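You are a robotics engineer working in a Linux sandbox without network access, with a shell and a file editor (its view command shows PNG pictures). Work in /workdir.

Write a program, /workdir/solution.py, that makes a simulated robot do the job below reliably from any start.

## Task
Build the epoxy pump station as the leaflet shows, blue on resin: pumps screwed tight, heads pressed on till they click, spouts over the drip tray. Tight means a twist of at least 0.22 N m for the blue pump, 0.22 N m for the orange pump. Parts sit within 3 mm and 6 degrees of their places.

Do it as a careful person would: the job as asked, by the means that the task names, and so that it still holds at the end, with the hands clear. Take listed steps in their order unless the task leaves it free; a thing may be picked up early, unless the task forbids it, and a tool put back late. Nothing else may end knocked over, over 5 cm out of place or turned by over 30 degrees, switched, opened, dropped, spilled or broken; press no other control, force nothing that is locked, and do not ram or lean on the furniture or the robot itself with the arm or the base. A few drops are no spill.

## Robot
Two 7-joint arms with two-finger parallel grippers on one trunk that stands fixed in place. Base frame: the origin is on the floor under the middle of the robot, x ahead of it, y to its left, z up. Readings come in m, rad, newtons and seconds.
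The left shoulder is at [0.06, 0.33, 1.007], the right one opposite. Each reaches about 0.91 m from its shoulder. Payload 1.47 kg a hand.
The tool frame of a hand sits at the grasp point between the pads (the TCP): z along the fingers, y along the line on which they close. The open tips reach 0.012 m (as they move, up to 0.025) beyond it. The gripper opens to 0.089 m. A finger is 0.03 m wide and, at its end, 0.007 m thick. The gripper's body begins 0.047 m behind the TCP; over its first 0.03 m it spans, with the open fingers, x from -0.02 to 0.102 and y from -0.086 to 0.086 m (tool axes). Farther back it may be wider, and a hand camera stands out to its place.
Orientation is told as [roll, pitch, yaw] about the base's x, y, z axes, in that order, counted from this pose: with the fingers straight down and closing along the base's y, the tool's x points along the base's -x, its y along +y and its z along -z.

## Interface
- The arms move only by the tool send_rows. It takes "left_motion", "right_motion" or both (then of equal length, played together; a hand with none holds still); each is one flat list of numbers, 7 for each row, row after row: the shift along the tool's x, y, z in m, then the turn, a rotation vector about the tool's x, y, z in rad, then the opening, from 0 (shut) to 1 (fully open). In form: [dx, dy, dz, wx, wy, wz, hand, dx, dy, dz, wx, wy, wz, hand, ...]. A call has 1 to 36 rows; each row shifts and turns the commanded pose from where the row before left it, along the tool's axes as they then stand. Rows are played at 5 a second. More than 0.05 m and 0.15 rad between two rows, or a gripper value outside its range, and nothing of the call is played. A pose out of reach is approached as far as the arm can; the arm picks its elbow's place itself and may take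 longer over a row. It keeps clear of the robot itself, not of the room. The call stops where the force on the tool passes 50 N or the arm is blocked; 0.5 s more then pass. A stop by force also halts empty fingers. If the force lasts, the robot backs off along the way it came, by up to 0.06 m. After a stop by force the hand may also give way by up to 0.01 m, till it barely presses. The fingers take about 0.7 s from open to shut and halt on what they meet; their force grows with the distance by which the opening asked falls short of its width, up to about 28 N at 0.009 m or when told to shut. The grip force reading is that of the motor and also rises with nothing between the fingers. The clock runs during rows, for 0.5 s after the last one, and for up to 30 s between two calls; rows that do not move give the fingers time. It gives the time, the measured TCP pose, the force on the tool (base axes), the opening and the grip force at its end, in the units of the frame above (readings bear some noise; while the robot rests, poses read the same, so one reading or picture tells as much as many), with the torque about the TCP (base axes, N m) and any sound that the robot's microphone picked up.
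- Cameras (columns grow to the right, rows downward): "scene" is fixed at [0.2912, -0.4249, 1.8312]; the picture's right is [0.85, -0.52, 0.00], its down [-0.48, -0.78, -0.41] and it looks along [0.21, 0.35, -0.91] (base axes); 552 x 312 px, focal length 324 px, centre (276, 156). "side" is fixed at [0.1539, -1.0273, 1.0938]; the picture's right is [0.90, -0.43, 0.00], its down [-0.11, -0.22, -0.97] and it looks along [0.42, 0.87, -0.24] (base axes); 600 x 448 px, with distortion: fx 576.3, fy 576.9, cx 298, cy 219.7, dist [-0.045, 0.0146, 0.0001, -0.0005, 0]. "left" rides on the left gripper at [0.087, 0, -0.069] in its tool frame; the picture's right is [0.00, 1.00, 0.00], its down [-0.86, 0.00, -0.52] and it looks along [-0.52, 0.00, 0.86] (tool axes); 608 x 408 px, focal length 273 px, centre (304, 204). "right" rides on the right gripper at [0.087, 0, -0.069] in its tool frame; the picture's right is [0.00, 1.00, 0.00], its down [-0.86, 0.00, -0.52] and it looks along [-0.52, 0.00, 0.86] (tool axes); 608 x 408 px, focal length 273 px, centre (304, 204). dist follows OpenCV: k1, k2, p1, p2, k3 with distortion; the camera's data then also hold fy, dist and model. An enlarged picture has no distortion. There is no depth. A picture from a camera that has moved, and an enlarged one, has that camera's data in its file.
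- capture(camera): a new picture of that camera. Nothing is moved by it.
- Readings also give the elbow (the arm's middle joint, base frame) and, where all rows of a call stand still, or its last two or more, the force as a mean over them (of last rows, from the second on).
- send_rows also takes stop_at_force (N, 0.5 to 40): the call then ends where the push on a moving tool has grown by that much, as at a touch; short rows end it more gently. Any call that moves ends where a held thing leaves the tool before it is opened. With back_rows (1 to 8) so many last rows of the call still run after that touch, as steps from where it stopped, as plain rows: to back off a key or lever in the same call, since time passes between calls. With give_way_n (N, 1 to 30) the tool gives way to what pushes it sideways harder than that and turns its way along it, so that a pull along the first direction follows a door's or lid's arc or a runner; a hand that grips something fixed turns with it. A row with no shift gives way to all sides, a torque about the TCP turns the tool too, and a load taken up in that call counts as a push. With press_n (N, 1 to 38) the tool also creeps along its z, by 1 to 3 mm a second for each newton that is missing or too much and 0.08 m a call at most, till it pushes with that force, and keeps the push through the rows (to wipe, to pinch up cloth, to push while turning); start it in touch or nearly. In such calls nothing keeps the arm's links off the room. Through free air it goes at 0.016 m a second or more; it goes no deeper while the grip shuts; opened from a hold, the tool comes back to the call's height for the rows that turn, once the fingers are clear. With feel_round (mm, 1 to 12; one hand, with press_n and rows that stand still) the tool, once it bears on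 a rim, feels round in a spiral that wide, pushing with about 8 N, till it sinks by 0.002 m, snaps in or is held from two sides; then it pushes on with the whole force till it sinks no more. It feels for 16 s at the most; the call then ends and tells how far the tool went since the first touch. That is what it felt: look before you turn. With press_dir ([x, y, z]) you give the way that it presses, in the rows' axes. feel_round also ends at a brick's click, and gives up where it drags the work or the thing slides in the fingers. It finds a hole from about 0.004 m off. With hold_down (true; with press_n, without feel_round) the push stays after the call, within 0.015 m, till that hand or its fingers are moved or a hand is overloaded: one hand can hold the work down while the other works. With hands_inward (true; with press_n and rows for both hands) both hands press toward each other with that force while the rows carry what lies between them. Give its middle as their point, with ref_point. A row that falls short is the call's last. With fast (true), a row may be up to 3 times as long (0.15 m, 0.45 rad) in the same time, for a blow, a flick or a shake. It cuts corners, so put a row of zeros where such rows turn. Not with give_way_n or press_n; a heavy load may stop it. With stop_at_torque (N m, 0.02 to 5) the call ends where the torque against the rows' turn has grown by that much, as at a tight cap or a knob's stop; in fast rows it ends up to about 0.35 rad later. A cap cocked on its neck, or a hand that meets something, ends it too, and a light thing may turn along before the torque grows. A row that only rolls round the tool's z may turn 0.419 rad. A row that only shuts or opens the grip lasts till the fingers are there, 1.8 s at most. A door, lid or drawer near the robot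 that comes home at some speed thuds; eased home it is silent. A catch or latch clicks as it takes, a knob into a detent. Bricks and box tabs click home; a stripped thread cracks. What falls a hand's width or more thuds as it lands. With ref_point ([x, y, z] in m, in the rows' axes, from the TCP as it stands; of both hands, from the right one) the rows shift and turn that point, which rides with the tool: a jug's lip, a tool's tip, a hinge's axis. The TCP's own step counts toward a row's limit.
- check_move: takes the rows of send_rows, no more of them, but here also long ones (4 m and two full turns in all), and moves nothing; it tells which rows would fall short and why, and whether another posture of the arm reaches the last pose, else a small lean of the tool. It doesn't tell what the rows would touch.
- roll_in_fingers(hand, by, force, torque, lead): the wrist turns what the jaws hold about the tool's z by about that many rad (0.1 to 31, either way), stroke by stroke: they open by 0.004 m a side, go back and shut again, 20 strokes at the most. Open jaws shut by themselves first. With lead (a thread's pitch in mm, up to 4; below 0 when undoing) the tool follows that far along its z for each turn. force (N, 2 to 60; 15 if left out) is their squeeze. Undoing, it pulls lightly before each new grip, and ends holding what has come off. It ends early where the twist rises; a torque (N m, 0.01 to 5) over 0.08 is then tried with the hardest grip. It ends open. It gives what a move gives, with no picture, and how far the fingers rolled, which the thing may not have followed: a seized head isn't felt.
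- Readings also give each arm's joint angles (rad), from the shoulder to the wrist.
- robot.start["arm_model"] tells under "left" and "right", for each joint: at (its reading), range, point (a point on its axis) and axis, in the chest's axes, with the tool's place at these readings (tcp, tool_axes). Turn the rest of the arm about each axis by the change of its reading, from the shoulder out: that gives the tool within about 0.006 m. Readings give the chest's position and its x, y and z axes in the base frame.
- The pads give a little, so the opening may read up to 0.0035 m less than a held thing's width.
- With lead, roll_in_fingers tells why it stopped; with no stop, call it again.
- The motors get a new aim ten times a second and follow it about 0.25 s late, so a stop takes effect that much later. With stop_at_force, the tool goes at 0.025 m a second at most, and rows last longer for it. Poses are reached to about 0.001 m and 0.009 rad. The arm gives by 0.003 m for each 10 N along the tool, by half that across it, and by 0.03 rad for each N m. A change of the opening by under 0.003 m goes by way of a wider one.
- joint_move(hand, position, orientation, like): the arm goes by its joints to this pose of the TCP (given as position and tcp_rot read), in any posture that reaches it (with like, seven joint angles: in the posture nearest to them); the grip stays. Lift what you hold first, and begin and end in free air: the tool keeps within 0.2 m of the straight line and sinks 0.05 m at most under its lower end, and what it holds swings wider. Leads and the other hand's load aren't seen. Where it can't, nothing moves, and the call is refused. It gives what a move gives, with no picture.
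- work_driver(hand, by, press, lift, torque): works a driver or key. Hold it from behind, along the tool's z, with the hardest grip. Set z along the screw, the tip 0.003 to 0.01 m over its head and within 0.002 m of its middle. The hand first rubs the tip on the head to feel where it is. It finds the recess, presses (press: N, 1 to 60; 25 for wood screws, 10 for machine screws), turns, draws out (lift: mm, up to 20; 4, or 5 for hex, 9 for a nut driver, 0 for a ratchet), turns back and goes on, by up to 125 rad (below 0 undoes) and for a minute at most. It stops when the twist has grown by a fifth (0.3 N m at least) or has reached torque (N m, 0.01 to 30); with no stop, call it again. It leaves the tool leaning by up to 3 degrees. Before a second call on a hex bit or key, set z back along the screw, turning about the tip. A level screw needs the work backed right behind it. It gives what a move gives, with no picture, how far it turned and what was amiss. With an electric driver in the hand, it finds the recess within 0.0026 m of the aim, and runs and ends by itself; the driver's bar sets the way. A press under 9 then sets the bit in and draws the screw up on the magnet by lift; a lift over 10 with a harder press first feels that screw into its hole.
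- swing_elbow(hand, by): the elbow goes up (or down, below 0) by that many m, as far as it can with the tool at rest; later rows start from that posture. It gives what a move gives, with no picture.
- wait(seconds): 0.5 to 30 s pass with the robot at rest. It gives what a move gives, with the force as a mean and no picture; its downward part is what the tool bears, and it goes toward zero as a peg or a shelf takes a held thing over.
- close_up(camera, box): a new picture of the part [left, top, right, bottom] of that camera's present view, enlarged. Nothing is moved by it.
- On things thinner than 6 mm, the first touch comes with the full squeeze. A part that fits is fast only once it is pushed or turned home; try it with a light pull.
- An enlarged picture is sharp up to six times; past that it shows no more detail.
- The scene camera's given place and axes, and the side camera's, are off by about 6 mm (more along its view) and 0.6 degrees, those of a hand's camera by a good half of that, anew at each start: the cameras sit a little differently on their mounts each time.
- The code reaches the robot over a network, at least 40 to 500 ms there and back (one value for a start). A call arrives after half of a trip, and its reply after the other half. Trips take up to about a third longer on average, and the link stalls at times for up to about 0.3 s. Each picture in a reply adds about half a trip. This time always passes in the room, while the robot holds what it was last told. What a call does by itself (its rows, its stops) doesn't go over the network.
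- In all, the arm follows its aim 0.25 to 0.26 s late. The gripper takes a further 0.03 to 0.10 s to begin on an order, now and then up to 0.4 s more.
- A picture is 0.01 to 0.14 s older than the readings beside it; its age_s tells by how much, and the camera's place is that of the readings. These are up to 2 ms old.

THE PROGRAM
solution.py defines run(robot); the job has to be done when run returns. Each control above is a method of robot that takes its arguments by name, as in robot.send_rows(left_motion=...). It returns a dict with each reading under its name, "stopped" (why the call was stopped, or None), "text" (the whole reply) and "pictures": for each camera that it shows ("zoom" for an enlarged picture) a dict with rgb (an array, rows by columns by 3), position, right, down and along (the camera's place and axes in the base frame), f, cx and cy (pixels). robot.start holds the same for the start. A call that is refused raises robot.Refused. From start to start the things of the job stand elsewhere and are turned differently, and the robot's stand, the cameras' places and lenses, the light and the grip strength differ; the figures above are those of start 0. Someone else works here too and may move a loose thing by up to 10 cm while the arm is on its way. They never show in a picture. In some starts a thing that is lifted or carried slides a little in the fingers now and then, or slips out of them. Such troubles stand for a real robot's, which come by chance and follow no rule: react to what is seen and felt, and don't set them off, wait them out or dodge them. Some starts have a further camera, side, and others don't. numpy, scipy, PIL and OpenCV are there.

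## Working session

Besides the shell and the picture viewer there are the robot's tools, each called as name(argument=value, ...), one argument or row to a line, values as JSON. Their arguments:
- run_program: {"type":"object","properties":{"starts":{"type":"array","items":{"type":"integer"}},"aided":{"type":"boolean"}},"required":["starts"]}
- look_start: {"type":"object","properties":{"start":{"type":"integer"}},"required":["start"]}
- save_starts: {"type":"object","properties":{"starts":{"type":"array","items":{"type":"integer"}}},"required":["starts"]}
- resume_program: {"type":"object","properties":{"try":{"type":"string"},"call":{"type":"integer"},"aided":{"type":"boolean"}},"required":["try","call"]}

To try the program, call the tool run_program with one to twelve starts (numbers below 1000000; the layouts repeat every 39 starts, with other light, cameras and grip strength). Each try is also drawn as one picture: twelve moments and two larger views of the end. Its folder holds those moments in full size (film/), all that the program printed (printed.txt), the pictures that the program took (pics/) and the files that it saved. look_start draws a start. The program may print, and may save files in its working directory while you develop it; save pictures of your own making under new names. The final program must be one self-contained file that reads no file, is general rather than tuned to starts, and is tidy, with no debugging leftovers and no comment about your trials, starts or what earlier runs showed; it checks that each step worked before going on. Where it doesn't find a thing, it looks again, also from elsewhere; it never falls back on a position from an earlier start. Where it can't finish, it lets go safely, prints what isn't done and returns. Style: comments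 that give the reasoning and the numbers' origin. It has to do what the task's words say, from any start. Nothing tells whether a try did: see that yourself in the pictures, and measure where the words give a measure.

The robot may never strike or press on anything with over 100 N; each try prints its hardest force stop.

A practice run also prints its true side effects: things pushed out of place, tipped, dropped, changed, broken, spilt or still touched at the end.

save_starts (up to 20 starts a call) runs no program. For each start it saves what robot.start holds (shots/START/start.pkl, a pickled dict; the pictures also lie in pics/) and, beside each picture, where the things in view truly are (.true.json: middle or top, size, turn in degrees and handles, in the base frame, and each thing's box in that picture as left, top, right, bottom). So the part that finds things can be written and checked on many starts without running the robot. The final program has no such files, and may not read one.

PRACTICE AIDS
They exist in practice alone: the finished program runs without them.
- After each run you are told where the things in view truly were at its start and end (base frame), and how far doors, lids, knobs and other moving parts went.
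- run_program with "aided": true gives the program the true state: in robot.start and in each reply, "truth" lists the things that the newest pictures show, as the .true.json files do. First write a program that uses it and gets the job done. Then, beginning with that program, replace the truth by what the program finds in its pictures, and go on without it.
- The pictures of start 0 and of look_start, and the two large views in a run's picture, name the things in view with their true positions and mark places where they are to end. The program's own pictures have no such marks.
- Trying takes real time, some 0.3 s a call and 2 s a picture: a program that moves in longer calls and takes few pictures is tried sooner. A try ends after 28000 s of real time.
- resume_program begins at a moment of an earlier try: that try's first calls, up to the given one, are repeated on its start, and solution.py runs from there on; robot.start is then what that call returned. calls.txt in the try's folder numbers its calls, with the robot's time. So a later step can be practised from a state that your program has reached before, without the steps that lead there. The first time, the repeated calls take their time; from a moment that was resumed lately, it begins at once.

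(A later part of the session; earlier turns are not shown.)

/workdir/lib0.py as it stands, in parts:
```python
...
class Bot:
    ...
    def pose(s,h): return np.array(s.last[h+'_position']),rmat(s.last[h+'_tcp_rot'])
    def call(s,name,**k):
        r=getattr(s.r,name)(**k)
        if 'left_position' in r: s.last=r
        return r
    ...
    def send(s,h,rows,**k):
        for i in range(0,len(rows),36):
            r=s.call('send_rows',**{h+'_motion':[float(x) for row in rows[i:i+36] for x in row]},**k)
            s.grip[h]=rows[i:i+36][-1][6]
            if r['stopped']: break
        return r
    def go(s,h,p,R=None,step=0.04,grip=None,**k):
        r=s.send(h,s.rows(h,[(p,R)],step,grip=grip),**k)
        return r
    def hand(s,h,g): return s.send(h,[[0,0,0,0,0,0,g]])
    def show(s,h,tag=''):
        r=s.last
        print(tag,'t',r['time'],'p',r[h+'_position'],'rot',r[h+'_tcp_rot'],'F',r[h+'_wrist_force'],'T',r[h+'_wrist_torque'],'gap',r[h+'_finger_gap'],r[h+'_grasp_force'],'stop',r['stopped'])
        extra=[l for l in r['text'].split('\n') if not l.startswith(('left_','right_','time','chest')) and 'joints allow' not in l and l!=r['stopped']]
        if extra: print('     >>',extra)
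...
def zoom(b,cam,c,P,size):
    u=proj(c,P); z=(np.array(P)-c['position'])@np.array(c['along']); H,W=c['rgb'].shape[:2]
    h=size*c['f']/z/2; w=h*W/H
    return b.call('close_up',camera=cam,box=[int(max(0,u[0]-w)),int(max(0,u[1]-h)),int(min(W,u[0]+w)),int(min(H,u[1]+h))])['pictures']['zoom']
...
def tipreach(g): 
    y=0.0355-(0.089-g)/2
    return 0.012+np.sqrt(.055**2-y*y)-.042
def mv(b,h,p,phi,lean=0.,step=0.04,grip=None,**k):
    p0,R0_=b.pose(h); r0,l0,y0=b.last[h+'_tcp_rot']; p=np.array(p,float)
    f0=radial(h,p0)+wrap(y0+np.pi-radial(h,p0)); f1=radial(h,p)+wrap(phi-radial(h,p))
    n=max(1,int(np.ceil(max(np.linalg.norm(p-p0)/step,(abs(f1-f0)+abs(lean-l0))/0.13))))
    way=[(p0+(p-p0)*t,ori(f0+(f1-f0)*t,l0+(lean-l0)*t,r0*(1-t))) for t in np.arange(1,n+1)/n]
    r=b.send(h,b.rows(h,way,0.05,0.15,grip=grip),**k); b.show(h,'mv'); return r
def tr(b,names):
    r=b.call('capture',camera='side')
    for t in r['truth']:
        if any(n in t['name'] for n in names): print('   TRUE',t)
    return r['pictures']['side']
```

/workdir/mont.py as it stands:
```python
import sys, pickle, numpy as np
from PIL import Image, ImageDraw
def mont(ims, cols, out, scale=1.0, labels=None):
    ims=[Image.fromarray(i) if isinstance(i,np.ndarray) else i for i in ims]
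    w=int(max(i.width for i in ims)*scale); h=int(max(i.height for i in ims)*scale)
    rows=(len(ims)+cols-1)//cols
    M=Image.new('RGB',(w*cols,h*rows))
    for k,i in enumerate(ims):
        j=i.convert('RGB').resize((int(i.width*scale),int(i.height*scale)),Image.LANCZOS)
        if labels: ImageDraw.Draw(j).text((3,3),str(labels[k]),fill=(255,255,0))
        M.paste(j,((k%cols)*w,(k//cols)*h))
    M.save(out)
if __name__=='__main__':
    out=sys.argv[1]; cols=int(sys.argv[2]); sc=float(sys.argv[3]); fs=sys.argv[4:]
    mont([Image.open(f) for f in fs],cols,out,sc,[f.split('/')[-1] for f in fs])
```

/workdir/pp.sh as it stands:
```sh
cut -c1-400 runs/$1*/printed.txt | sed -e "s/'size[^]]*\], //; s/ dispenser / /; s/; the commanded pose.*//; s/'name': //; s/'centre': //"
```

```bash
cd /workdir; sh pp.sh 012 | sed -e "s/ t [0-9.]* p/ /; s/stop None//; s/'tilt'://; s/'foot_top_z'://; s/'yaw'://; s/rot \[[^]]*\]//" | awk '/TRUE/{printf "%s", $0; next}{printf "\n%s",$0}' | sed -e 's/   TRUE//g'
```

```text
mv  [0.6332, -0.52, 0.9482]  F [-0.2, 0.1, -0.4] T [-0.01, -0.04, -0.01] gap 0.0443 0.1 
mv  [0.6373, -0.5188, 0.8098]  F [0.5, -0.4, -0.5] T [-0.02, 0.0, -0.02] gap 0.0443 0.0 
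mv  [0.635, -0.5189, 0.768]  F [-0.6, -0.6, 0.4] T [0.02, -0.03, 0.02] gap 0.0443 0.0 
  [0.6351, -0.5188, 0.7681]  F [0.2, -0.7, 0.4] T [0.03, 0.05, 0.01] gap 0.0277 27.7 
mv  [0.6358, -0.5204, 0.8117]  F [0.0, -0.3, -0.3] T [0.01, 0.0, 0.03] gap 0.0277 27.7 
mv  [0.6351, -0.518, 0.9671]  F [0.0, -0.6, -0.5] T [-0.01, -0.01, 0.03] gap 0.0277 27.7 
mv  [0.6232, -0.4172, 0.9668]  F [0.8, 0.8, -0.4] T [-0.1, 0.0, -0.01] gap 0.0 19.9 stop stopped in row 9 (right hand): the held thing left the tool
     >> ['heard: thud'] {'blue pump', [0.581, -0.049, 0.889],  143.0,  0,  [0.859, 0.92]} {'blue pump head', [0.714, -0.635, 0.752],  -169.0,  86,  [0.729, 0.775]}
mv  [0.5869, -0.0688, 0.915]  F [0.7, -1.8, 0.7] T [-0.01, -0.02, 0.0] gap 0.0 20.1 stop stopped in row 36 (right hand): the force on the tool changed by as much as was asked {'blue pump', [0.579, -0.043, 0.891],  145.0,  3,  [0.859, 0.923]} {'blue pump head', [0.714, -0.635, 0.752],  -169.0,  86,  [0.729, 0.775]}
0  [0.5869, -0.069, 0.9146]  F [0.7, -1.7, 0.2] T [-0.03, 0.02, -0.05] gap 0.0 20.6 
1  [0.587, -0.0687, 0.9128]  F [0.8, -0.2, 0.5] T [0.02, 0.03, 0.02] gap 0.0 19.7  {'blue pump', [0.578, -0.044, 0.891],  145.0,  3,  [0.859, 0.923]} {'blue pump head', [0.714, -0.635, 0.752],  -169.0,  86,  [0.729, 0.775]}
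2  [0.5869, -0.0687, 0.912]  F [0.0, -0.4, 0.4] T [-0.01, -0.01, -0.01] gap 0.0 19.6 
3  [0.5866, -0.0691, 0.9106]  F [0.0, -0.2, -0.1] T [0.01, 0.0, -0.01] gap 0.0 20.0  {'blue pump', [0.578, -0.044, 0.891],  145.0,  2,  [0.859, 0.923]} {'blue pump head', [0.714, -0.635, 0.752],  -169.0,  86,  [0.729, 0.775]}
4  [0.5859, -0.0689, 0.9099]  F [-0.7, -0.5, -0.6] T [-0.01, -0.02, -0.02] gap 0.0 19.6 
5  [0.587, -0.0684, 0.9092]  F [1.3, -1.2, 0.3] T [0.01, -0.04, 0.0] gap 0.0 20.2  {'blue pump', [0.578, -0.043, 0.891],  145.0,  3,  [0.859, 0.923]} {'blue pump head', [0.714, -0.635, 0.752],  -169.0,  86,  [0.729, 0.775]}
6  [0.5866, -0.0684, 0.9086]  F [-0.5, -0.4, 0.4] T [-0.02, 0.0, 0.03] gap 0.0 19.7 
7  [0.5866, -0.0684, 0.907]  F [1.0, -0.8, 0.5] T [-0.02, 0.0, 0.02] gap 0.0 20.5  {'blue pump', [0.578, -0.044, 0.891],  145.0,  3,  [0.859, 0.923]} {'blue pump head', [0.714, -0.635, 0.752],  -169.0,  86,  [0.729, 0.775]}
8  [0.5867, -0.0686, 0.9064]  F [1.3, -0.7, 0.8] T [0.03, -0.03, 0.02] gap 0.0 20.4 
9  [0.5862, -0.0685, 0.9064]  F [0.9, -1.9, 1.9] T [0.02, 0.0, -0.02] gap 0.0 20.1  {'blue pump', [0.577, -0.044, 0.891],  145.0,  3,  [0.859, 0.923]} {'blue pump head', [0.714, -0.635, 0.752],  -169.0,  86,  [0.729, 0.775]}
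10  [0.5866, -0.0687, 0.9062]  F [0.4, -1.2, 2.5] T [0.04, -0.01, -0.01] gap 0.0 19.8 
11  [0.5875, -0.069, 0.9058]  F [2.3, -1.3, 6.0] T [-0.01, -0.01, 0.0] gap 0.0 20.1  {'blue pump', [0.579, -0.044, 0.891],  145.0,  2,  [0.859, 0.922]} {'blue pump head', [0.714, -0.635, 0.752],  -169.0,  86,  [0.729, 0.775]}
12  [0.5879, -0.0691, 0.9056]  F [1.6, -2.4, 5.7] T [-0.01, 0.03, 0.02] gap 0.0 20.0 
13  [0.5881, -0.0694, 0.9054]  F [1.5, -3.4, 7.6] T [0.05, 0.06, -0.02] gap 0.0 20.1  {'blue pump', [0.58, -0.044, 0.89],  145.0,  2,  [0.859, 0.922]} {'blue pump head', [0.714, -0.635, 0.752],  -169.0,  86,  [0.729, 0.775]}
14  [0.5882, -0.0694, 0.9054]  F [1.5, -3.3, 7.6] T [0.03, 0.01, -0.03] gap 0.0 19.7 
15  [0.5885, -0.0694, 0.9053]  F [0.6, -2.5, 9.4] T [0.02, 0.04, -0.04] gap 0.0 19.9  {'blue pump', [0.58, -0.044, 0.89],  145.0,  2,  [0.859, 0.922]} {'blue pump head', [0.714, -0.635, 0.752],  -169.0,  86,  [0.729, 0.775]}
16  [0.589, -0.0691, 0.9054]  F [-1.5, -4.3, 12.1] T [0.05, 0.1, 0.0] gap 0.0 20.1 
17  [0.5891, -0.0692, 0.9054]  F [-0.9, -3.8, 12.3] T [0.05, 0.13, -0.01] gap 0.0 19.9  {'blue pump', [0.58, -0.044, 0.89],  145.0,  2,  [0.859, 0.922]} {'blue pump head', [0.714, -0.635, 0.752],  -169.0,  86,  [0.729, 0.775]}
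18  [0.5889, -0.0694, 0.9053]  F [-0.4, -3.9, 12.0] T [0.04, 0.1, -0.06] gap 0.0 19.8 
19  [0.5891, -0.0692, 0.9054]  F [-1.6, -6.3, 16.0] T [0.02, 0.1, 0.01] gap 0.0 19.6  {'blue pump', [0.58, -0.044, 0.89],  145.0,  2,  [0.859, 0.922]} {'blue pump head', [0.714, -0.635, 0.752],  -169.0,  86,  [0.729, 0.775]}
20  [0.5891, -0.0695, 0.9053]  F [-1.7, -5.2, 16.3] T [0.06, 0.09, 0.03] gap 0.0 20.2 
21  [0.5894, -0.0694, 0.9052]  F [-3.1, -6.2, 17.5] T [0.09, 0.14, 0.05] gap 0.0 20.0  {'blue pump', [0.581, -0.044, 0.89],  145.0,  2,  [0.859, 0.922]} {'blue pump head', [0.714, -0.635, 0.752],  -169.0,  86,  [0.729, 0.775]} {'blue pump', [0.581, -0.049, 0.889],  145.0,  0,  [0.859, 0.92]} {'blue pump head', [0.714, -0.635, 0.752],  -169.0,  86,  [0.729, 0.775]}
mv  [0.6512, -0.0091, 1.0142]  F [0.2, -0.8, -0.3] T [0.01, -0.03, 0.01] gap 0.0002 17.3 
     >> ['right hand out of reach, approached as far as the arm can: row 6 (row 6: the arm is stretched; short by 0.014 m and 0.087 rad)']
mv  [0.6593, -0.0001, 0.7991]  F [-0.2, -0.5, -0.6] T [-0.02, 0.0, -0.01] gap 0.0002 16.9 
mv  [0.6604, 0.0004, 0.7683]  F [-0.1, 0.4, -1.2] T [-0.01, 0.01, -0.01] gap 0.0002 17.3 
  [0.6506, 0.0003, 0.771]  F [4.4, 2.4, 1.1] T [-0.09, 0.19, 0.04] gap 0.0002 16.7  {'pump stand', [0.531, -0.013, 0.761],  179.0,  0,  [0.74, 0.783]}
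  [0.6427, -0.0018, 0.773]  F [12.1, 1.0, -1.0] T [-0.01, 0.43, 0.31] gap 0.0002 16.3  {'pump stand', [0.525, -0.015, 0.761],  178.0,  0,  [0.74, 0.783]}
  [0.6307, -0.0022, 0.7735]  F [12.7, 2.4, -0.8] T [0.0, 0.34, 0.26] gap 0.0002 17.2  {'pump stand', [0.515, -0.016, 0.761],  177.0,  0,  [0.74, 0.783]}
```

```bash
cd /workdir; cat > exp.py <<'E'
def run(robot):
    b=Bot(robot); h='right'; b.grip[h]=0
    D=np.radians; G=lambda g:g/0.089;Z=np.array([0,0,1.])
    b.hand(h,G(.05)); p,R=b.pose(h); b.go(h,[p[0],p[1],1.0])
    phi=D(85); P=np.array([.525,-.256,0])-.0255*np.array([np.cos(phi),np.sin(phi),0]); z=.744+.003+tipreach(.028)
    mv(b,h,P+Z*.95,phi,grip=G(.045)); mv(b,h,P+Z*(z+.04),phi); b.call('capture',camera=h);mv(b,h,P+Z*z,phi,stop_at_force=5); b.hand(h,0); b.show(h)
    phi=D(89); T=np.array([.5803,-.0488,0]); M=np.array([.585,-.12,0])
    for q in [P+Z*(z+.02),(P+M)/2+Z*(z+.02),M+Z*(z+.02),M+Z*(z+.07),M+Z*(z+.12),M+Z*(z+.19),T+Z*(z+.19)]:
        r=mv(b,h,q,phi,step=.01)
        if r['right_finger_gap']<.02: tr(b,['orange pump']); return
    b.call('capture',camera=h); tr(b,['blue pump','orange pump head'])
    mv(b,h,T+Z*(z+.15),phi,step=.002,stop_at_force=3); b.call('capture',camera=h);tr(b,['orange pump head'])
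    for k in range(20):
        r=b.send(h,[[0,0,.001,0,0,0,0]]); b.show(h,k)
        if k%2: tr(b,['orange pump head'])
        if r['right_wrist_force'][2]>38: break
    b.hand(h,G(.045)); b.send(h,[[0,0,-.02,0,0,0,G(.045)]]*4); tr(b,['orange pump head']); c=b.call('capture',camera='side')['pictures']['side']; zoom(b,'side',c,T+Z*.9,.12)
E
cat lib0.py exp.py > solution.py
```

```text
(no output)
```

resume_program(
  try="011_start0",
  call=200,
  aided=true,
)

```text
start 0: the program ran to its end; ended at 384 s after 54 calls; force stops 0; side effects: none; picture: runs/013_start0/film.png
truly, at the start (base frame, m): pump stand middle [0.531, -0.013, 0.761], turned 179.0 degrees; steel drip tray middle [0.474, 0.241, 0.752], turned -83.0 degrees; resin dispenser bottle middle [0.547, 0.298, 0.805], turned 82.0 degrees; dip tube middle [0.634, -0.35, 0.807], turned -90.0 degrees; hardener dispenser bottle middle [0.708, 0.043, 0.801], turned 55.0 degrees; dip tube middle [0.704, -0.351, 0.807], turned -90.0 degrees; blue pump middle [0.542, -0.154, 0.771], turned -57.0 degrees; blue pump head middle [0.615, -0.534, 0.752], turned -54.0 degrees; orange pump middle [0.646, -0.257, 0.775], turned 73.0 degrees; orange pump head middle [0.525, -0.256, 0.756], turned 175.0 degrees; bottle tray middle [0.558, 0.252, 0.746], turned -83.0 degrees; red lead middle [0.486, 0.453, 0.743]; red plug middle [0.59, 0.42, 0.747], turned -90.0 degrees
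truly, at the end (base frame, m): pump stand middle [0.546, 0.015, 0.761], turned -165.0 degrees; steel drip tray middle [0.535, 0.053, 0.757], turned 15.0 degrees; resin dispenser bottle middle [0.603, -0.007, 0.81], turned 105.0 degrees; hardener dispenser bottle middle [0.507, -0.032, 0.81], turned 105.0 degrees; dip tube middle [0.508, -0.032, 0.825], turned -75.0 degrees; blue pump middle [0.603, -0.007, 0.889], turned 160.0 degrees; blue pump head middle [0.615, -0.534, 0.752], turned -54.0 degrees; orange pump middle [0.647, -0.258, 0.775], turned 73.0 degrees; orange pump head middle [0.552, -0.156, 0.752], turned 173.0 degrees; red lead middle [0.486, 0.453, 0.743]; pump station leaflet middle [0.877, -0.074, 0.873], turned -94.0 degrees; pump tray middle [0.605, -0.3, 0.76], turned -90.0 degrees; red plug middle [0.59, 0.42, 0.747], turned -90.0 degrees; yellow lead middle [0.486, 0.601, 0.743]; red plug middle [0.59, 0.486, 0.747], turned -90.0 degrees; bottle tray middle [0.558, 0.252, 0.746], turned -83.0 degrees
0.9123] rot [0.0, 0.002, -1.594] F [-0.5, 0.4, 0.5] T [0.0, 0.0, 0.02] gap 0.0277 28.1 stop None
   TRUE {'name': 'orange pump head', 'centre': [0.582, -0.023, 0.896], 'size': [0.028, 0.079, 0.024], 'yaw': 179.0, 'tilt': 0, 'foot_top_z': [0.884, 0.908]}
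10 t 367.1 p [0.5813, -0.0486, 0.9112] rot [0.0, 0.002, -1.594] F [0.6, -0.1, 0.2] T [0.0, 0.0, -0.01] gap 0.0277 28.5 stop None
11 t 368.1 p [0.5813, -0.0487, 0.9101] rot [0.0, 0.002, -1.594] F [0.4, -0.4, 0.3] T [-0.04, 0.01, 0.01] gap 0.0277 27.5 stop None
   TRUE {'name': 'orange pump head', 'centre': [0.582, -0.023, 0.894], 'size': [0.028, 0.079, 0.024], 'yaw': 179.0, 'tilt': 0, 'foot_top_z': [0.882, 0.906]}
12 t 369.7 p [0.5812, -0.0484, 0.909] rot [0.0, 0.002, -1.594] F [-0.2, 0.1, 0.0] T [0.0, -0.01, -0.01] gap 0.0277 27.1 stop None
13 t 370.8 p [0.5811, -0.0484, 0.908] rot [0.0, 0.002, -1.594] F [-0.2, -0.2, -0.2] T [0.01, -0.02, -0.01] gap 0.0277 28.0 stop None
   TRUE {'name': 'orange pump head', 'centre': [0.582, -0.023, 0.892], 'size': [0.028, 0.079, 0.024], 'yaw': 179.0, 'tilt': 0, 'foot_top_z': [0.88, 0.904]}
14 t 372.4 p [0.5811, -0.0486, 0.907] rot [0.0, 0.002, -1.594] F [-0.7, 0.4, 0.6] T [0.03, 0.0, 0.01] gap 0.0277 27.6 stop None
15 t 373.5 p [0.5811, -0.0486, 0.906] rot [0.0, 0.002, -1.594] F [-0.5, 0.3, 0.1] T [-0.03, -0.01, -0.02] gap 0.0277 28.2 stop None
   TRUE {'name': 'orange pump head', 'centre': [0.582, -0.023, 0.89], 'size': [0.028, 0.079, 0.024], 'yaw': 179.0, 'tilt': 0, 'foot_top_z': [0.877, 0.902]}
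16 t 375.0 p [0.5813, -0.0485, 0.9048] rot [0.0, 0.002, -1.594] F [-0.8, -0.4, -0.5] T [0.0, -0.03, 0.01] gap 0.0277 28.0 stop None
17 t 376.1 p [0.5811, -0.0488, 0.9039] rot [0.0, 0.002, -1.594] F [0.1, -0.1, 0.1] T [0.0, 0.0, 0.0] gap 0.0277 28.2 stop None
   TRUE {'name': 'orange pump head', 'centre': [0.582, -0.023, 0.888], 'size': [0.028, 0.079, 0.024], 'yaw': 179.0, 'tilt': 0, 'foot_top_z': [0.875, 0.9]}
18 t 377.6 p [0.5813, -0.0486, 0.9029] rot [0.0, 0.002, -1.594] F [0.9, -0.2, -0.4] T [0.0, -0.05, -0.04] gap 0.0277 27.4 stop None
19 t 378.6 p [0.5812, -0.0487, 0.9018] rot [0.0, 0.002, -1.594] F [0.6, -1.5, -0.6] T [-0.02, 0.01, -0.03] gap 0.0277 27.9 stop None
   TRUE {'name': 'orange pump head', 'centre': [0.582, -0.023, 0.885], 'size': [0.028, 0.079, 0.024], 'yaw': 179.0, 'tilt': 0, 'foot_top_z': [0.873, 0.898]}
   TRUE {'name': 'orange pump head', 'centre': [0.552, -0.156, 0.752], 'size': [0.028, 0.079, 0.024], 'yaw': 173.0, 'tilt': 180, 'foot_top_z': [0.74, 0.764]}
```

```bash
cd /workdir; cat > pq.sh <<'E'
sh pp.sh $1 | sed -e "s/ t [0-9.]* p/ /; s/stop None//; s/'tilt'://; s/'foot_top_z'://; s/'yaw'://; s/rot \[[^]]*\]//" | awk '/TRUE/{printf "%s", $0; next}{printf "\n%s",$0}' | sed -e 's/   TRUE//g'
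E
sh pq.sh 013
```

```text
mv  [0.5211, -0.2824, 0.9497]  F [0.0, 0.1, 0.2] T [-0.01, -0.02, -0.01] gap 0.0443 0.1 
mv  [0.5235, -0.2804, 0.8117]  F [-0.1, 0.1, -0.3] T [-0.01, 0.05, -0.01] gap 0.0443 0.1 
mv  [0.5222, -0.2816, 0.7718]  F [-0.2, -0.3, 0.5] T [0.01, 0.0, 0.03] gap 0.0443 0.1 
  [0.5222, -0.2816, 0.7722]  F [0.9, 1.2, 0.6] T [0.02, 0.0, 0.01] gap 0.0277 27.8 
mv  [0.5227, -0.2814, 0.7911]  F [-0.3, 0.4, -0.3] T [0.05, -0.01, 0.0] gap 0.0277 27.6 
mv  [0.5529, -0.201, 0.7913]  F [-0.4, -0.4, 0.7] T [-0.01, 0.02, -0.03] gap 0.0277 27.8 
mv  [0.5875, -0.1253, 0.7919]  F [0.5, -7.1, 0.4] T [0.66, 0.02, -0.14] gap 0.0277 27.9 
mv  [0.5831, -0.1137, 0.841]  F [0.0, -1.1, -0.2] T [0.0, -0.04, 0.0] gap 0.0277 27.9 
mv  [0.5843, -0.1211, 0.8919]  F [0.0, 0.9, 0.5] T [0.02, -0.03, -0.01] gap 0.0277 27.7 
mv  [0.5849, -0.1198, 0.9619]  F [0.4, 1.2, -1.3] T [-0.02, 0.01, 0.01] gap 0.0277 27.9 
mv  [0.5804, -0.0486, 0.9621]  F [0.5, 0.1, -0.5] T [0.0, 0.02, 0.02] gap 0.0277 27.7  {'blue pump', [0.603, -0.007, 0.889],  160.0,  0,  [0.859, 0.92]} {'blue pump head', [0.615, -0.534, 0.752],  -54.0,  0,  [0.74, 0.764]} {'orange pump head', [0.581, -0.023, 0.946],  179.0,  1,  [0.934, 0.958]}
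mv  [0.5815, -0.0485, 0.9223]  F [0.4, 0.5, -0.6] T [-0.01, 0.0, -0.03] gap 0.0277 27.9  {'orange pump head', [0.582, -0.023, 0.906],  179.0,  0,  [0.894, 0.918]}
0  [0.5818, -0.0486, 0.9211]  F [-0.8, -0.5, 0.4] T [-0.05, 0.03, -0.02] gap 0.0277 27.6 
1  [0.5815, -0.0484, 0.9202]  F [-0.4, 0.4, 0.3] T [0.02, 0.03, 0.04] gap 0.0277 28.1  {'orange pump head', [0.582, -0.023, 0.904],  179.0,  0,  [0.892, 0.916]}
2  [0.5816, -0.0486, 0.9192]  F [0.0, -0.2, -0.2] T [0.0, -0.01, -0.01] gap 0.0277 27.8 
3  [0.5815, -0.0487, 0.9181]  F [-0.4, 0.1, -1.3] T [0.0, -0.01, 0.01] gap 0.0277 27.7  {'orange pump head', [0.582, -0.023, 0.902],  179.0,  0,  [0.89, 0.914]}
4  [0.5812, -0.0486, 0.9171]  F [0.3, -0.1, -1.1] T [0.03, -0.02, 0.03] gap 0.0277 27.3 
5  [0.5815, -0.0487, 0.916]  F [0.5, 1.5, -0.7] T [-0.01, 0.03, -0.02] gap 0.0277 27.7  {'orange pump head', [0.582, -0.023, 0.9],  179.0,  0,  [0.887, 0.912]}
6  [0.5811, -0.0484, 0.9157]  F [-0.9, 0.3, -1.4] T [0.01, 0.0, 0.0] gap 0.0277 27.7 
7  [0.5812, -0.0484, 0.9142]  F [-0.2, 0.6, -0.1] T [0.02, 0.02, 0.0] gap 0.0277 27.7  {'orange pump head', [0.582, -0.023, 0.898],  179.0,  0,  [0.886, 0.91]}
8  [0.5812, -0.0485, 0.9134]  F [-0.3, -0.1, -0.3] T [-0.02, 0.03, -0.01] gap 0.0277 28.1 
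9  [0.5811, -0.0486, 0.9123]  F [-0.5, 0.4, 0.5] T [0.0, 0.0, 0.02] gap 0.0277 28.1  {'orange pump head', [0.582, -0.023, 0.896],  179.0,  0,  [0.884, 0.908]}
10  [0.5813, -0.0486, 0.9112]  F [0.6, -0.1, 0.2] T [0.0, 0.0, -0.01] gap 0.0277 28.5 
11  [0.5813, -0.0487, 0.9101]  F [0.4, -0.4, 0.3] T [-0.04, 0.01, 0.01] gap 0.0277 27.5  {'orange pump head', [0.582, -0.023, 0.894],  179.0,  0,  [0.882, 0.906]}
12  [0.5812, -0.0484, 0.909]  F [-0.2, 0.1, 0.0] T [0.0, -0.01, -0.01] gap 0.0277 27.1 
13  [0.5811, -0.0484, 0.908]  F [-0.2, -0.2, -0.2] T [0.01, -0.02, -0.01] gap 0.0277 28.0  {'orange pump head', [0.582, -0.023, 0.892],  179.0,  0,  [0.88, 0.904]}
14  [0.5811, -0.0486, 0.907]  F [-0.7, 0.4, 0.6] T [0.03, 0.0, 0.01] gap 0.0277 27.6 
15  [0.5811, -0.0486, 0.906]  F [-0.5, 0.3, 0.1] T [-0.03, -0.01, -0.02] gap 0.0277 28.2  {'orange pump head', [0.582, -0.023, 0.89],  179.0,  0,  [0.877, 0.902]}
16  [0.5813, -0.0485, 0.9048]  F [-0.8, -0.4, -0.5] T [0.0, -0.03, 0.01] gap 0.0277 28.0 
17  [0.5811, -0.0488, 0.9039]  F [0.1, -0.1, 0.1] T [0.0, 0.0, 0.0] gap 0.0277 28.2  {'orange pump head', [0.582, -0.023, 0.888],  179.0,  0,  [0.875, 0.9]}
18  [0.5813, -0.0486, 0.9029]  F [0.9, -0.2, -0.4] T [0.0, -0.05, -0.04] gap 0.0277 27.4 
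19  [0.5812, -0.0487, 0.9018]  F [0.6, -1.5, -0.6] T [-0.02, 0.01, -0.03] gap 0.0277 27.9  {'orange pump head', [0.582, -0.023, 0.885],  179.0,  0,  [0.873, 0.898]} {'orange pump head', [0.552, -0.156, 0.752],  173.0,  180,  [0.74, 0.764]}
```

```bash
cd /workdir; sed -i 's/M=np.array(\[.585,-.12,0\])/M=np.array([.585,-.17,0])/' exp.py; cat lib0.py exp.py > solution.py
```

```text
(no output)
```

resume_program(
  try="011_start0",
  call=200,
  aided=true,
)

```text
start 0: the program ran to its end; ended at 385 s after 54 calls; force stops 0; side effects: none; picture: runs/014_start0/film.png
truly, at the start (base frame, m): pump stand middle [0.531, -0.013, 0.761], turned 179.0 degrees; steel drip tray middle [0.474, 0.241, 0.752], turned -83.0 degrees; resin dispenser bottle middle [0.547, 0.298, 0.805], turned 82.0 degrees; dip tube middle [0.634, -0.35, 0.807], turned -90.0 degrees; hardener dispenser bottle middle [0.708, 0.043, 0.801], turned 55.0 degrees; dip tube middle [0.704, -0.351, 0.807], turned -90.0 degrees; blue pump middle [0.542, -0.154, 0.771], turned -57.0 degrees; blue pump head middle [0.615, -0.534, 0.752], turned -54.0 degrees; orange pump middle [0.646, -0.257, 0.775], turned 73.0 degrees; orange pump head middle [0.525, -0.256, 0.756], turned 175.0 degrees; bottle tray middle [0.558, 0.252, 0.746], turned -83.0 degrees; red lead middle [0.486, 0.453, 0.743]; red plug middle [0.59, 0.42, 0.747], turned -90.0 degrees
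truly, at the end (base frame, m): pump stand middle [0.531, -0.013, 0.761], turned 179.0 degrees; steel drip tray middle [0.531, 0.026, 0.757], turned -1.0 degrees; resin dispenser bottle middle [0.581, -0.049, 0.81], turned 89.0 degrees; hardener dispenser bottle middle [0.481, -0.047, 0.81], turned 89.0 degrees; dip tube middle [0.481, -0.047, 0.825], turned -90.0 degrees; blue pump middle [0.581, -0.049, 0.889], turned 145.0 degrees; blue pump head middle [0.615, -0.534, 0.752], turned -54.0 degrees; orange pump middle [0.647, -0.258, 0.775], turned 73.0 degrees; orange pump head middle [0.581, -0.024, 0.921], turned 179.0 degrees; red lead middle [0.486, 0.453, 0.743]; pump station leaflet middle [0.877, -0.074, 0.873], turned -94.0 degrees; pump tray middle [0.605, -0.3, 0.76], turned -90.0 degrees; red plug middle [0.59, 0.42, 0.747], turned -90.0 degrees; yellow lead middle [0.486, 0.601, 0.743]; red plug middle [0.59, 0.486, 0.747], turned -90.0 degrees; bottle tray middle [0.558, 0.252, 0.746], turned -83.0 degrees
, 9.4] T [-0.02, 0.04, 0.02] gap 0.0277 28.1 stop None
   TRUE {'name': 'orange pump head', 'centre': [0.582, -0.024, 0.925], 'size': [0.028, 0.079, 0.024], 'yaw': 179.0, 'tilt': 1, 'foot_top_z': [0.912, 0.938]}
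10 t 367.5 p [0.5811, -0.0486, 0.9414] rot [0.01, 0.002, -1.59] F [-1.2, -0.6, 9.9] T [-0.01, 0.05, 0.01] gap 0.0277 27.9 stop None
11 t 368.5 p [0.5812, -0.0486, 0.9385] rot [0.009, 0.0, -1.59] F [-0.8, -0.5, 7.9] T [0.0, 0.01, 0.01] gap 0.0277 27.3 stop None
     >> ['heard: snap']
   TRUE {'name': 'orange pump head', 'centre': [0.582, -0.024, 0.922], 'size': [0.028, 0.079, 0.024], 'yaw': 179.0, 'tilt': 1, 'foot_top_z': [0.909, 0.935]}
12 t 370.0 p [0.5813, -0.0484, 0.9375] rot [0.009, 0.0, -1.59] F [-1.1, 0.1, 8.0] T [-0.01, 0.02, -0.01] gap 0.0277 27.1 stop None
13 t 371.1 p [0.5813, -0.0484, 0.9373] rot [0.01, 0.0, -1.59] F [-1.3, 1.0, 8.9] T [-0.04, 0.03, 0.0] gap 0.0277 28.1 stop None
   TRUE {'name': 'orange pump head', 'centre': [0.582, -0.024, 0.921], 'size': [0.028, 0.079, 0.024], 'yaw': 179.0, 'tilt': 1, 'foot_top_z': [0.908, 0.934]}
14 t 372.6 p [0.5813, -0.0483, 0.9373] rot [0.01, 0.0, -1.59] F [-2.5, -0.6, 10.9] T [-0.04, 0.05, 0.0] gap 0.0277 27.5 stop None
15 t 373.7 p [0.5812, -0.0484, 0.9372] rot [0.012, 0.002, -1.588] F [-0.9, 0.7, 11.7] T [-0.03, 0.06, 0.02] gap 0.0277 28.0 stop None
   TRUE {'name': 'orange pump head', 'centre': [0.582, -0.024, 0.921], 'size': [0.028, 0.079, 0.024], 'yaw': 179.0, 'tilt': 1, 'foot_top_z': [0.908, 0.934]}
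16 t 375.3 p [0.5814, -0.0481, 0.9371] rot [0.012, 0.002, -1.59] F [-2.3, -1.3, 13.5] T [-0.08, 0.07, -0.01] gap 0.0277 28.3 stop None
17 t 376.4 p [0.5813, -0.0481, 0.9371] rot [0.012, 0.002, -1.588] F [-1.7, 0.1, 14.7] T [-0.02, 0.07, -0.03] gap 0.0277 27.8 stop None
   TRUE {'name': 'orange pump head', 'centre': [0.582, -0.024, 0.921], 'size': [0.028, 0.079, 0.024], 'yaw': 179.0, 'tilt': 1, 'foot_top_z': [0.908, 0.933]}
18 t 377.9 p [0.5813, -0.0481, 0.937] rot [0.014, 0.004, -1.588] F [-2.3, 0.2, 16.0] T [-0.04, 0.07, -0.02] gap 0.0277 27.6 stop None
19 t 379.0 p [0.5811, -0.0484, 0.9371] rot [0.014, 0.004, -1.588] F [-3.2, -0.9, 16.8] T [-0.05, 0.1, -0.01] gap 0.0277 28.1 stop None
   TRUE {'name': 'orange pump head', 'centre': [0.582, -0.023, 0.92], 'size': [0.028, 0.079, 0.024], 'yaw': 179.0, 'tilt': 0, 'foot_top_z': [0.908, 0.932]}
   TRUE {'name': 'orange pump head', 'centre': [0.581, -0.024, 0.921], 'size': [0.028, 0.079, 0.024], 'yaw': 179.0, 'tilt': 0, 'foot_top_z': [0.908, 0.933]}
```

```bash
cd /workdir; sh pq.sh 014 | tail -28
```

```text
mv  [0.5537, -0.2267, 0.7915]  F [-0.3, 0.8, -0.7] T [0.0, -0.02, 0.01] gap 0.0277 27.9 
mv  [0.5841, -0.1702, 0.7916]  F [-0.8, -2.8, -0.3] T [0.21, -0.06, 0.16] gap 0.0277 27.5 
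mv  [0.5853, -0.1692, 0.8425]  F [0.1, -0.9, -0.1] T [0.0, 0.0, 0.0] gap 0.0277 27.5 
mv  [0.5851, -0.1703, 0.892]  F [0.5, -0.8, -0.4] T [-0.02, -0.02, 0.01] gap 0.0277 28.2 
mv  [0.5842, -0.1698, 0.9619]  F [-0.7, 0.2, 0.2] T [0.0, -0.01, 0.0] gap 0.0277 27.8 
mv  [0.581, -0.0493, 0.961]  F [0.0, 0.2, 0.3] T [-0.01, 0.02, -0.01] gap 0.0277 27.8  {'blue pump', [0.581, -0.049, 0.889],  145.0,  0,  [0.859, 0.92]} {'blue pump head', [0.615, -0.534, 0.752],  -54.0,  0,  [0.74, 0.764]} {'orange pump head', [0.581, -0.025, 0.944],  179.0,  1,  [0.931, 0.956]}
mv  [0.5806, -0.0492, 0.9457]  F [0.5, 0.6, -0.4] T [-0.01, 0.0, -0.03] gap 0.0277 27.9 stop stopped in row 10 (right hand): the force on the tool changed by as much as was asked {'orange pump head', [0.581, -0.024, 0.929],  179.0,  1,  [0.917, 0.942]}
0  [0.5808, -0.0498, 0.9458]  F [-0.4, 0.0, 2.5] T [-0.04, 0.01, -0.02] gap 0.0277 27.6 
1  [0.5809, -0.0493, 0.9456]  F [0.6, 1.4, 4.3] T [0.04, -0.03, 0.0] gap 0.0277 27.7  {'orange pump head', [0.581, -0.025, 0.929],  179.0,  1,  [0.916, 0.942]}
2  [0.5804, -0.0493, 0.9438]  F [0.5, 0.5, 2.9] T [0.01, -0.05, -0.02] gap 0.0277 27.7 
3  [0.5805, -0.049, 0.9437]  F [-0.2, 0.8, 2.3] T [0.01, -0.01, 0.01] gap 0.0277 27.7  {'orange pump head', [0.581, -0.024, 0.927],  179.0,  1,  [0.914, 0.94]}
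4  [0.5803, -0.0488, 0.9433]  F [0.5, 0.7, 3.6] T [0.05, -0.02, 0.03] gap 0.0277 27.3 
5  [0.5804, -0.0488, 0.9429]  F [0.0, 0.9, 5.7] T [0.03, 0.06, -0.02] gap 0.0277 27.7  {'orange pump head', [0.581, -0.024, 0.927],  179.0,  1,  [0.914, 0.939]}
6  [0.5804, -0.0488, 0.9428]  F [-0.4, 0.1, 6.9] T [-0.03, 0.01, -0.06] gap 0.0277 28.0 
7  [0.5807, -0.0489, 0.9423]  F [-0.4, 1.3, 6.5] T [-0.01, 0.03, 0.0] gap 0.0277 28.2  {'orange pump head', [0.581, -0.024, 0.926],  179.0,  1,  [0.913, 0.939]}
8  [0.5809, -0.0488, 0.9418]  F [-0.8, 0.5, 8.9] T [-0.02, 0.03, -0.01] gap 0.0277 27.7 
9  [0.5809, -0.0487, 0.9418]  F [-1.6, 0.3, 9.4] T [-0.02, 0.04, 0.02] gap 0.0277 28.1  {'orange pump head', [0.582, -0.024, 0.925],  179.0,  1,  [0.912, 0.938]}
10  [0.5811, -0.0486, 0.9414]  F [-1.2, -0.6, 9.9] T [-0.01, 0.05, 0.01] gap 0.0277 27.9 
11  [0.5812, -0.0486, 0.9385]  F [-0.8, -0.5, 7.9] T [0.0, 0.01, 0.01] gap 0.0277 27.3 
     >> ['heard: snap'] {'orange pump head', [0.582, -0.024, 0.922],  179.0,  1,  [0.909, 0.935]}
12  [0.5813, -0.0484, 0.9375]  F [-1.1, 0.1, 8.0] T [-0.01, 0.02, -0.01] gap 0.0277 27.1 
13  [0.5813, -0.0484, 0.9373]  F [-1.3, 1.0, 8.9] T [-0.04, 0.03, 0.0] gap 0.0277 28.1  {'orange pump head', [0.582, -0.024, 0.921],  179.0,  1,  [0.908, 0.934]}
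14  [0.5813, -0.0483, 0.9373]  F [-2.5, -0.6, 10.9] T [-0.04, 0.05, 0.0] gap 0.0277 27.5 
15  [0.5812, -0.0484, 0.9372]  F [-0.9, 0.7, 11.7] T [-0.03, 0.06, 0.02] gap 0.0277 28.0  {'orange pump head', [0.582, -0.024, 0.921],  179.0,  1,  [0.908, 0.934]}
16  [0.5814, -0.0481, 0.9371]  F [-2.3, -1.3, 13.5] T [-0.08, 0.07, -0.01] gap 0.0277 28.3 
17  [0.5813, -0.0481, 0.9371]  F [-1.7, 0.1, 14.7] T [-0.02, 0.07, -0.03] gap 0.0277 27.8  {'orange pump head', [0.582, -0.024, 0.921],  179.0,  1,  [0.908, 0.933]}
18  [0.5813, -0.0481, 0.937]  F [-2.3, 0.2, 16.0] T [-0.04, 0.07, -0.02] gap 0.0277 27.6 
19  [0.5811, -0.0484, 0.9371]  F [-3.2, -0.9, 16.8] T [-0.05, 0.1, -0.01] gap 0.0277 28.1  {'orange pump head', [0.582, -0.023, 0.92],  179.0,  0,  [0.908, 0.932]} {'orange pump head', [0.581, -0.024, 0.921],  179.0,  0,  [0.908, 0.933]}
```

```bash
cd /workdir; python3 - <<'E'
import pickle
from mont import mont
S=[pickle.load(open(f'shots/{i}/start.pkl','rb')) for i in range(20)]
I=[6,14,2,7,11,16]
mont([S[i]['pictures']['side']['rgb'] for i in I],3,'tmp/a.png',.85,I)
for i,s in enumerate(S): print(i,s['pictures']['side']['position'],s['left_joint angles'],s['right_joint angles'],s['left_tcp_rot'],s['right_tcp_rot'])
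E
```

```text
0 [ 0.1539 -1.0273  1.0938] [0.696, -0.232, -0.234, 1.988, -0.054, 1.381, -2.662] [-0.944, -0.264, 0.136, 1.951, 0.035, 1.452, 2.327] [0.0, 0.0, 0.0] [0.0, 0.0, 0.0]
1 [0.1224 0.8999 1.3083] [0.489, -0.017, 0.091, 1.826, 0.002, 1.333, -2.564] [-0.545, -0.283, -0.318, 2.089, -0.087, 1.323, 2.313] [0.0, 0.0, 0.0] [0.002, -0.002, 0.0]
2 [ 0.0028 -1.3844  1.1795] [0.096, 0.073, 0.387, 1.784, -0.028, 1.292, -2.649] [-0.869, -0.267, -0.04, 2.091, -0.01, 1.316, 2.236] [0.0, 0.0, 0.0] [0.0, 0.0, 0.0]
3 [0.2444 0.6989 1.2463] [0.483, -0.077, 0.051, 1.93, 0.003, 1.286, -2.609] [1.295, -0.756, -0.721, 2.166, -0.469, 1.588, -2.426] [0.0, 0.0, 0.0] [0.0, 0.0, 0.002]
4 [-0.0608  0.6907  1.2109] [0.635, -0.421, -0.271, 2.112, -0.11, 1.438, -2.738] [1.443, -0.405, -0.866, 2.077, -0.312, 1.346, -2.45] [0.0, 0.0, 0.0] [0.0, 0.0, 0.0]
5 [-0.1272 -1.039   1.1592] [0.684, -0.271, -0.253, 2.154, -0.07, 1.251, -2.679] [1.543, -0.735, -1.082, 2.22, -0.649, 1.37, -2.398] [0.0, 0.0, 0.0] [0.0, 0.0, 0.0]
6 [0.1816 0.9039 1.2805] [1.052, -0.543, -0.574, 2.087, -0.284, 1.524, -2.581] [0.531, -0.086, 0.0, 1.915, 0.0, 1.314, -2.611] [0.0, 0.0, 0.0] [0.0, 0.0, 0.0]
7 [ 0.2128 -0.9439  1.1446] [1.656, -0.445, -1.216, 2.047, -0.435, 1.285, -2.536] [-0.963, 0.709, 1.449, 1.648, -0.71, 1.433, -2.578] [0.0, -0.002, 0.002] [0.0, 0.0, 0.002]
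8 [ 0.141  -0.8857  1.2223] [0.442, 0.11, 0.237, 1.646, -0.026, 1.389, -2.461] [-1.058, -0.677, 0.789, 2.279, 0.468, 1.398, 2.662] [0.0, 0.0, 0.0] [0.0, 0.0, 0.002]
9 [0.2882 0.7185 1.1875] [0.48, -0.049, 0.065, 2.009, 0.003, 1.182, -2.599] [-1.051, -0.408, 0.798, 2.091, 0.295, 1.353, 2.78] [0.0, 0.0, 0.0] [0.0, 0.0, 0.0]
10 [ 0.6124 -0.9613  1.186 ] [0.501, -0.044, 0.054, 1.927, 0.002, 1.258, -2.587] [1.292, -0.771, -0.702, 2.135, -0.468, 1.639, -2.429] [0.0, 0.0, 0.0] [0.0, 0.0, 0.002]
11 [0.1351 0.6934 1.0591] [0.689, -0.267, -0.246, 2.039, -0.066, 1.363, -2.676] [1.384, -0.574, -0.787, 2.068, -0.396, 1.508, -2.431] [0.0, 0.0, 0.0] [0.0, 0.0, 0.0]
12 [-0.1178 -0.7481  1.2703] [0.689, -0.246, -0.244, 2.124, -0.061, 1.257, -2.669] [-0.695, -0.258, -0.056, 2.175, -0.016, 1.223, 2.4] [0.0, 0.0, 0.0] [0.0, 0.0, 0.0]
13 [0.0074 0.6065 1.1675] [0.721, -0.127, -0.202, 1.922, -0.026, 1.346, -2.616] [1.288, -0.276, -1.025, 2.065, -0.248, 1.232, -2.777] [0.0, 0.0, 0.0] [0.0, 0.0, 0.0]
14 [0.1044 1.1852 1.113 ] [0.658, -0.396, -0.29, 2.236, -0.115, 1.29, -2.719] [1.309, -0.237, -0.955, 2.117, -0.209, 1.171, -2.693] [0.0, 0.0, 0.0] [0.0, 0.0, 0.0]
15 [ 0.3405 -0.8517  1.2993] [0.689, -0.258, -0.248, 2.108, -0.066, 1.285, -2.672] [1.41, -0.52, -0.846, 2.154, -0.391, 1.367, -2.426] [0.0, 0.0, 0.0] [0.0, 0.0, 0.002]
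16 [-0.0133  1.1469  1.2415] [1.073, -0.508, -0.412, 2.121, -0.197, 1.494, -2.417] [1.518, -0.335, -0.904, 1.958, -0.267, 1.4, -2.454] [0.0, 0.0, 0.0] [0.0, -0.002, 0.0]
17 [ 0.1477 -1.221   1.3575] [2.182, -0.613, -1.623, 1.803, -0.63, 1.351, -2.436] [1.435, -0.447, -0.897, 2.203, -0.365, 1.25, -2.435] [0.0, -0.002, 0.002] [0.0, 0.0, 0.0]
18 [-0.1481  0.9261  1.3895] [0.609, -0.098, 0.126, 1.787, 0.012, 1.452, -2.409] [1.251, -0.845, -0.679, 2.185, -0.49, 1.665, -2.433] [0.0, 0.0, 0.0] [0.0, 0.0, 0.0]
19 [ 0.0323 -0.7471  1.0655] [0.703, -0.208, -0.229, 1.977, -0.047, 1.368, -2.651] [1.459, -0.461, -0.852, 2.026, -0.346, 1.436, -2.431] [0.0, 0.0, 0.0] [0.0, -0.002, 0.0]
```

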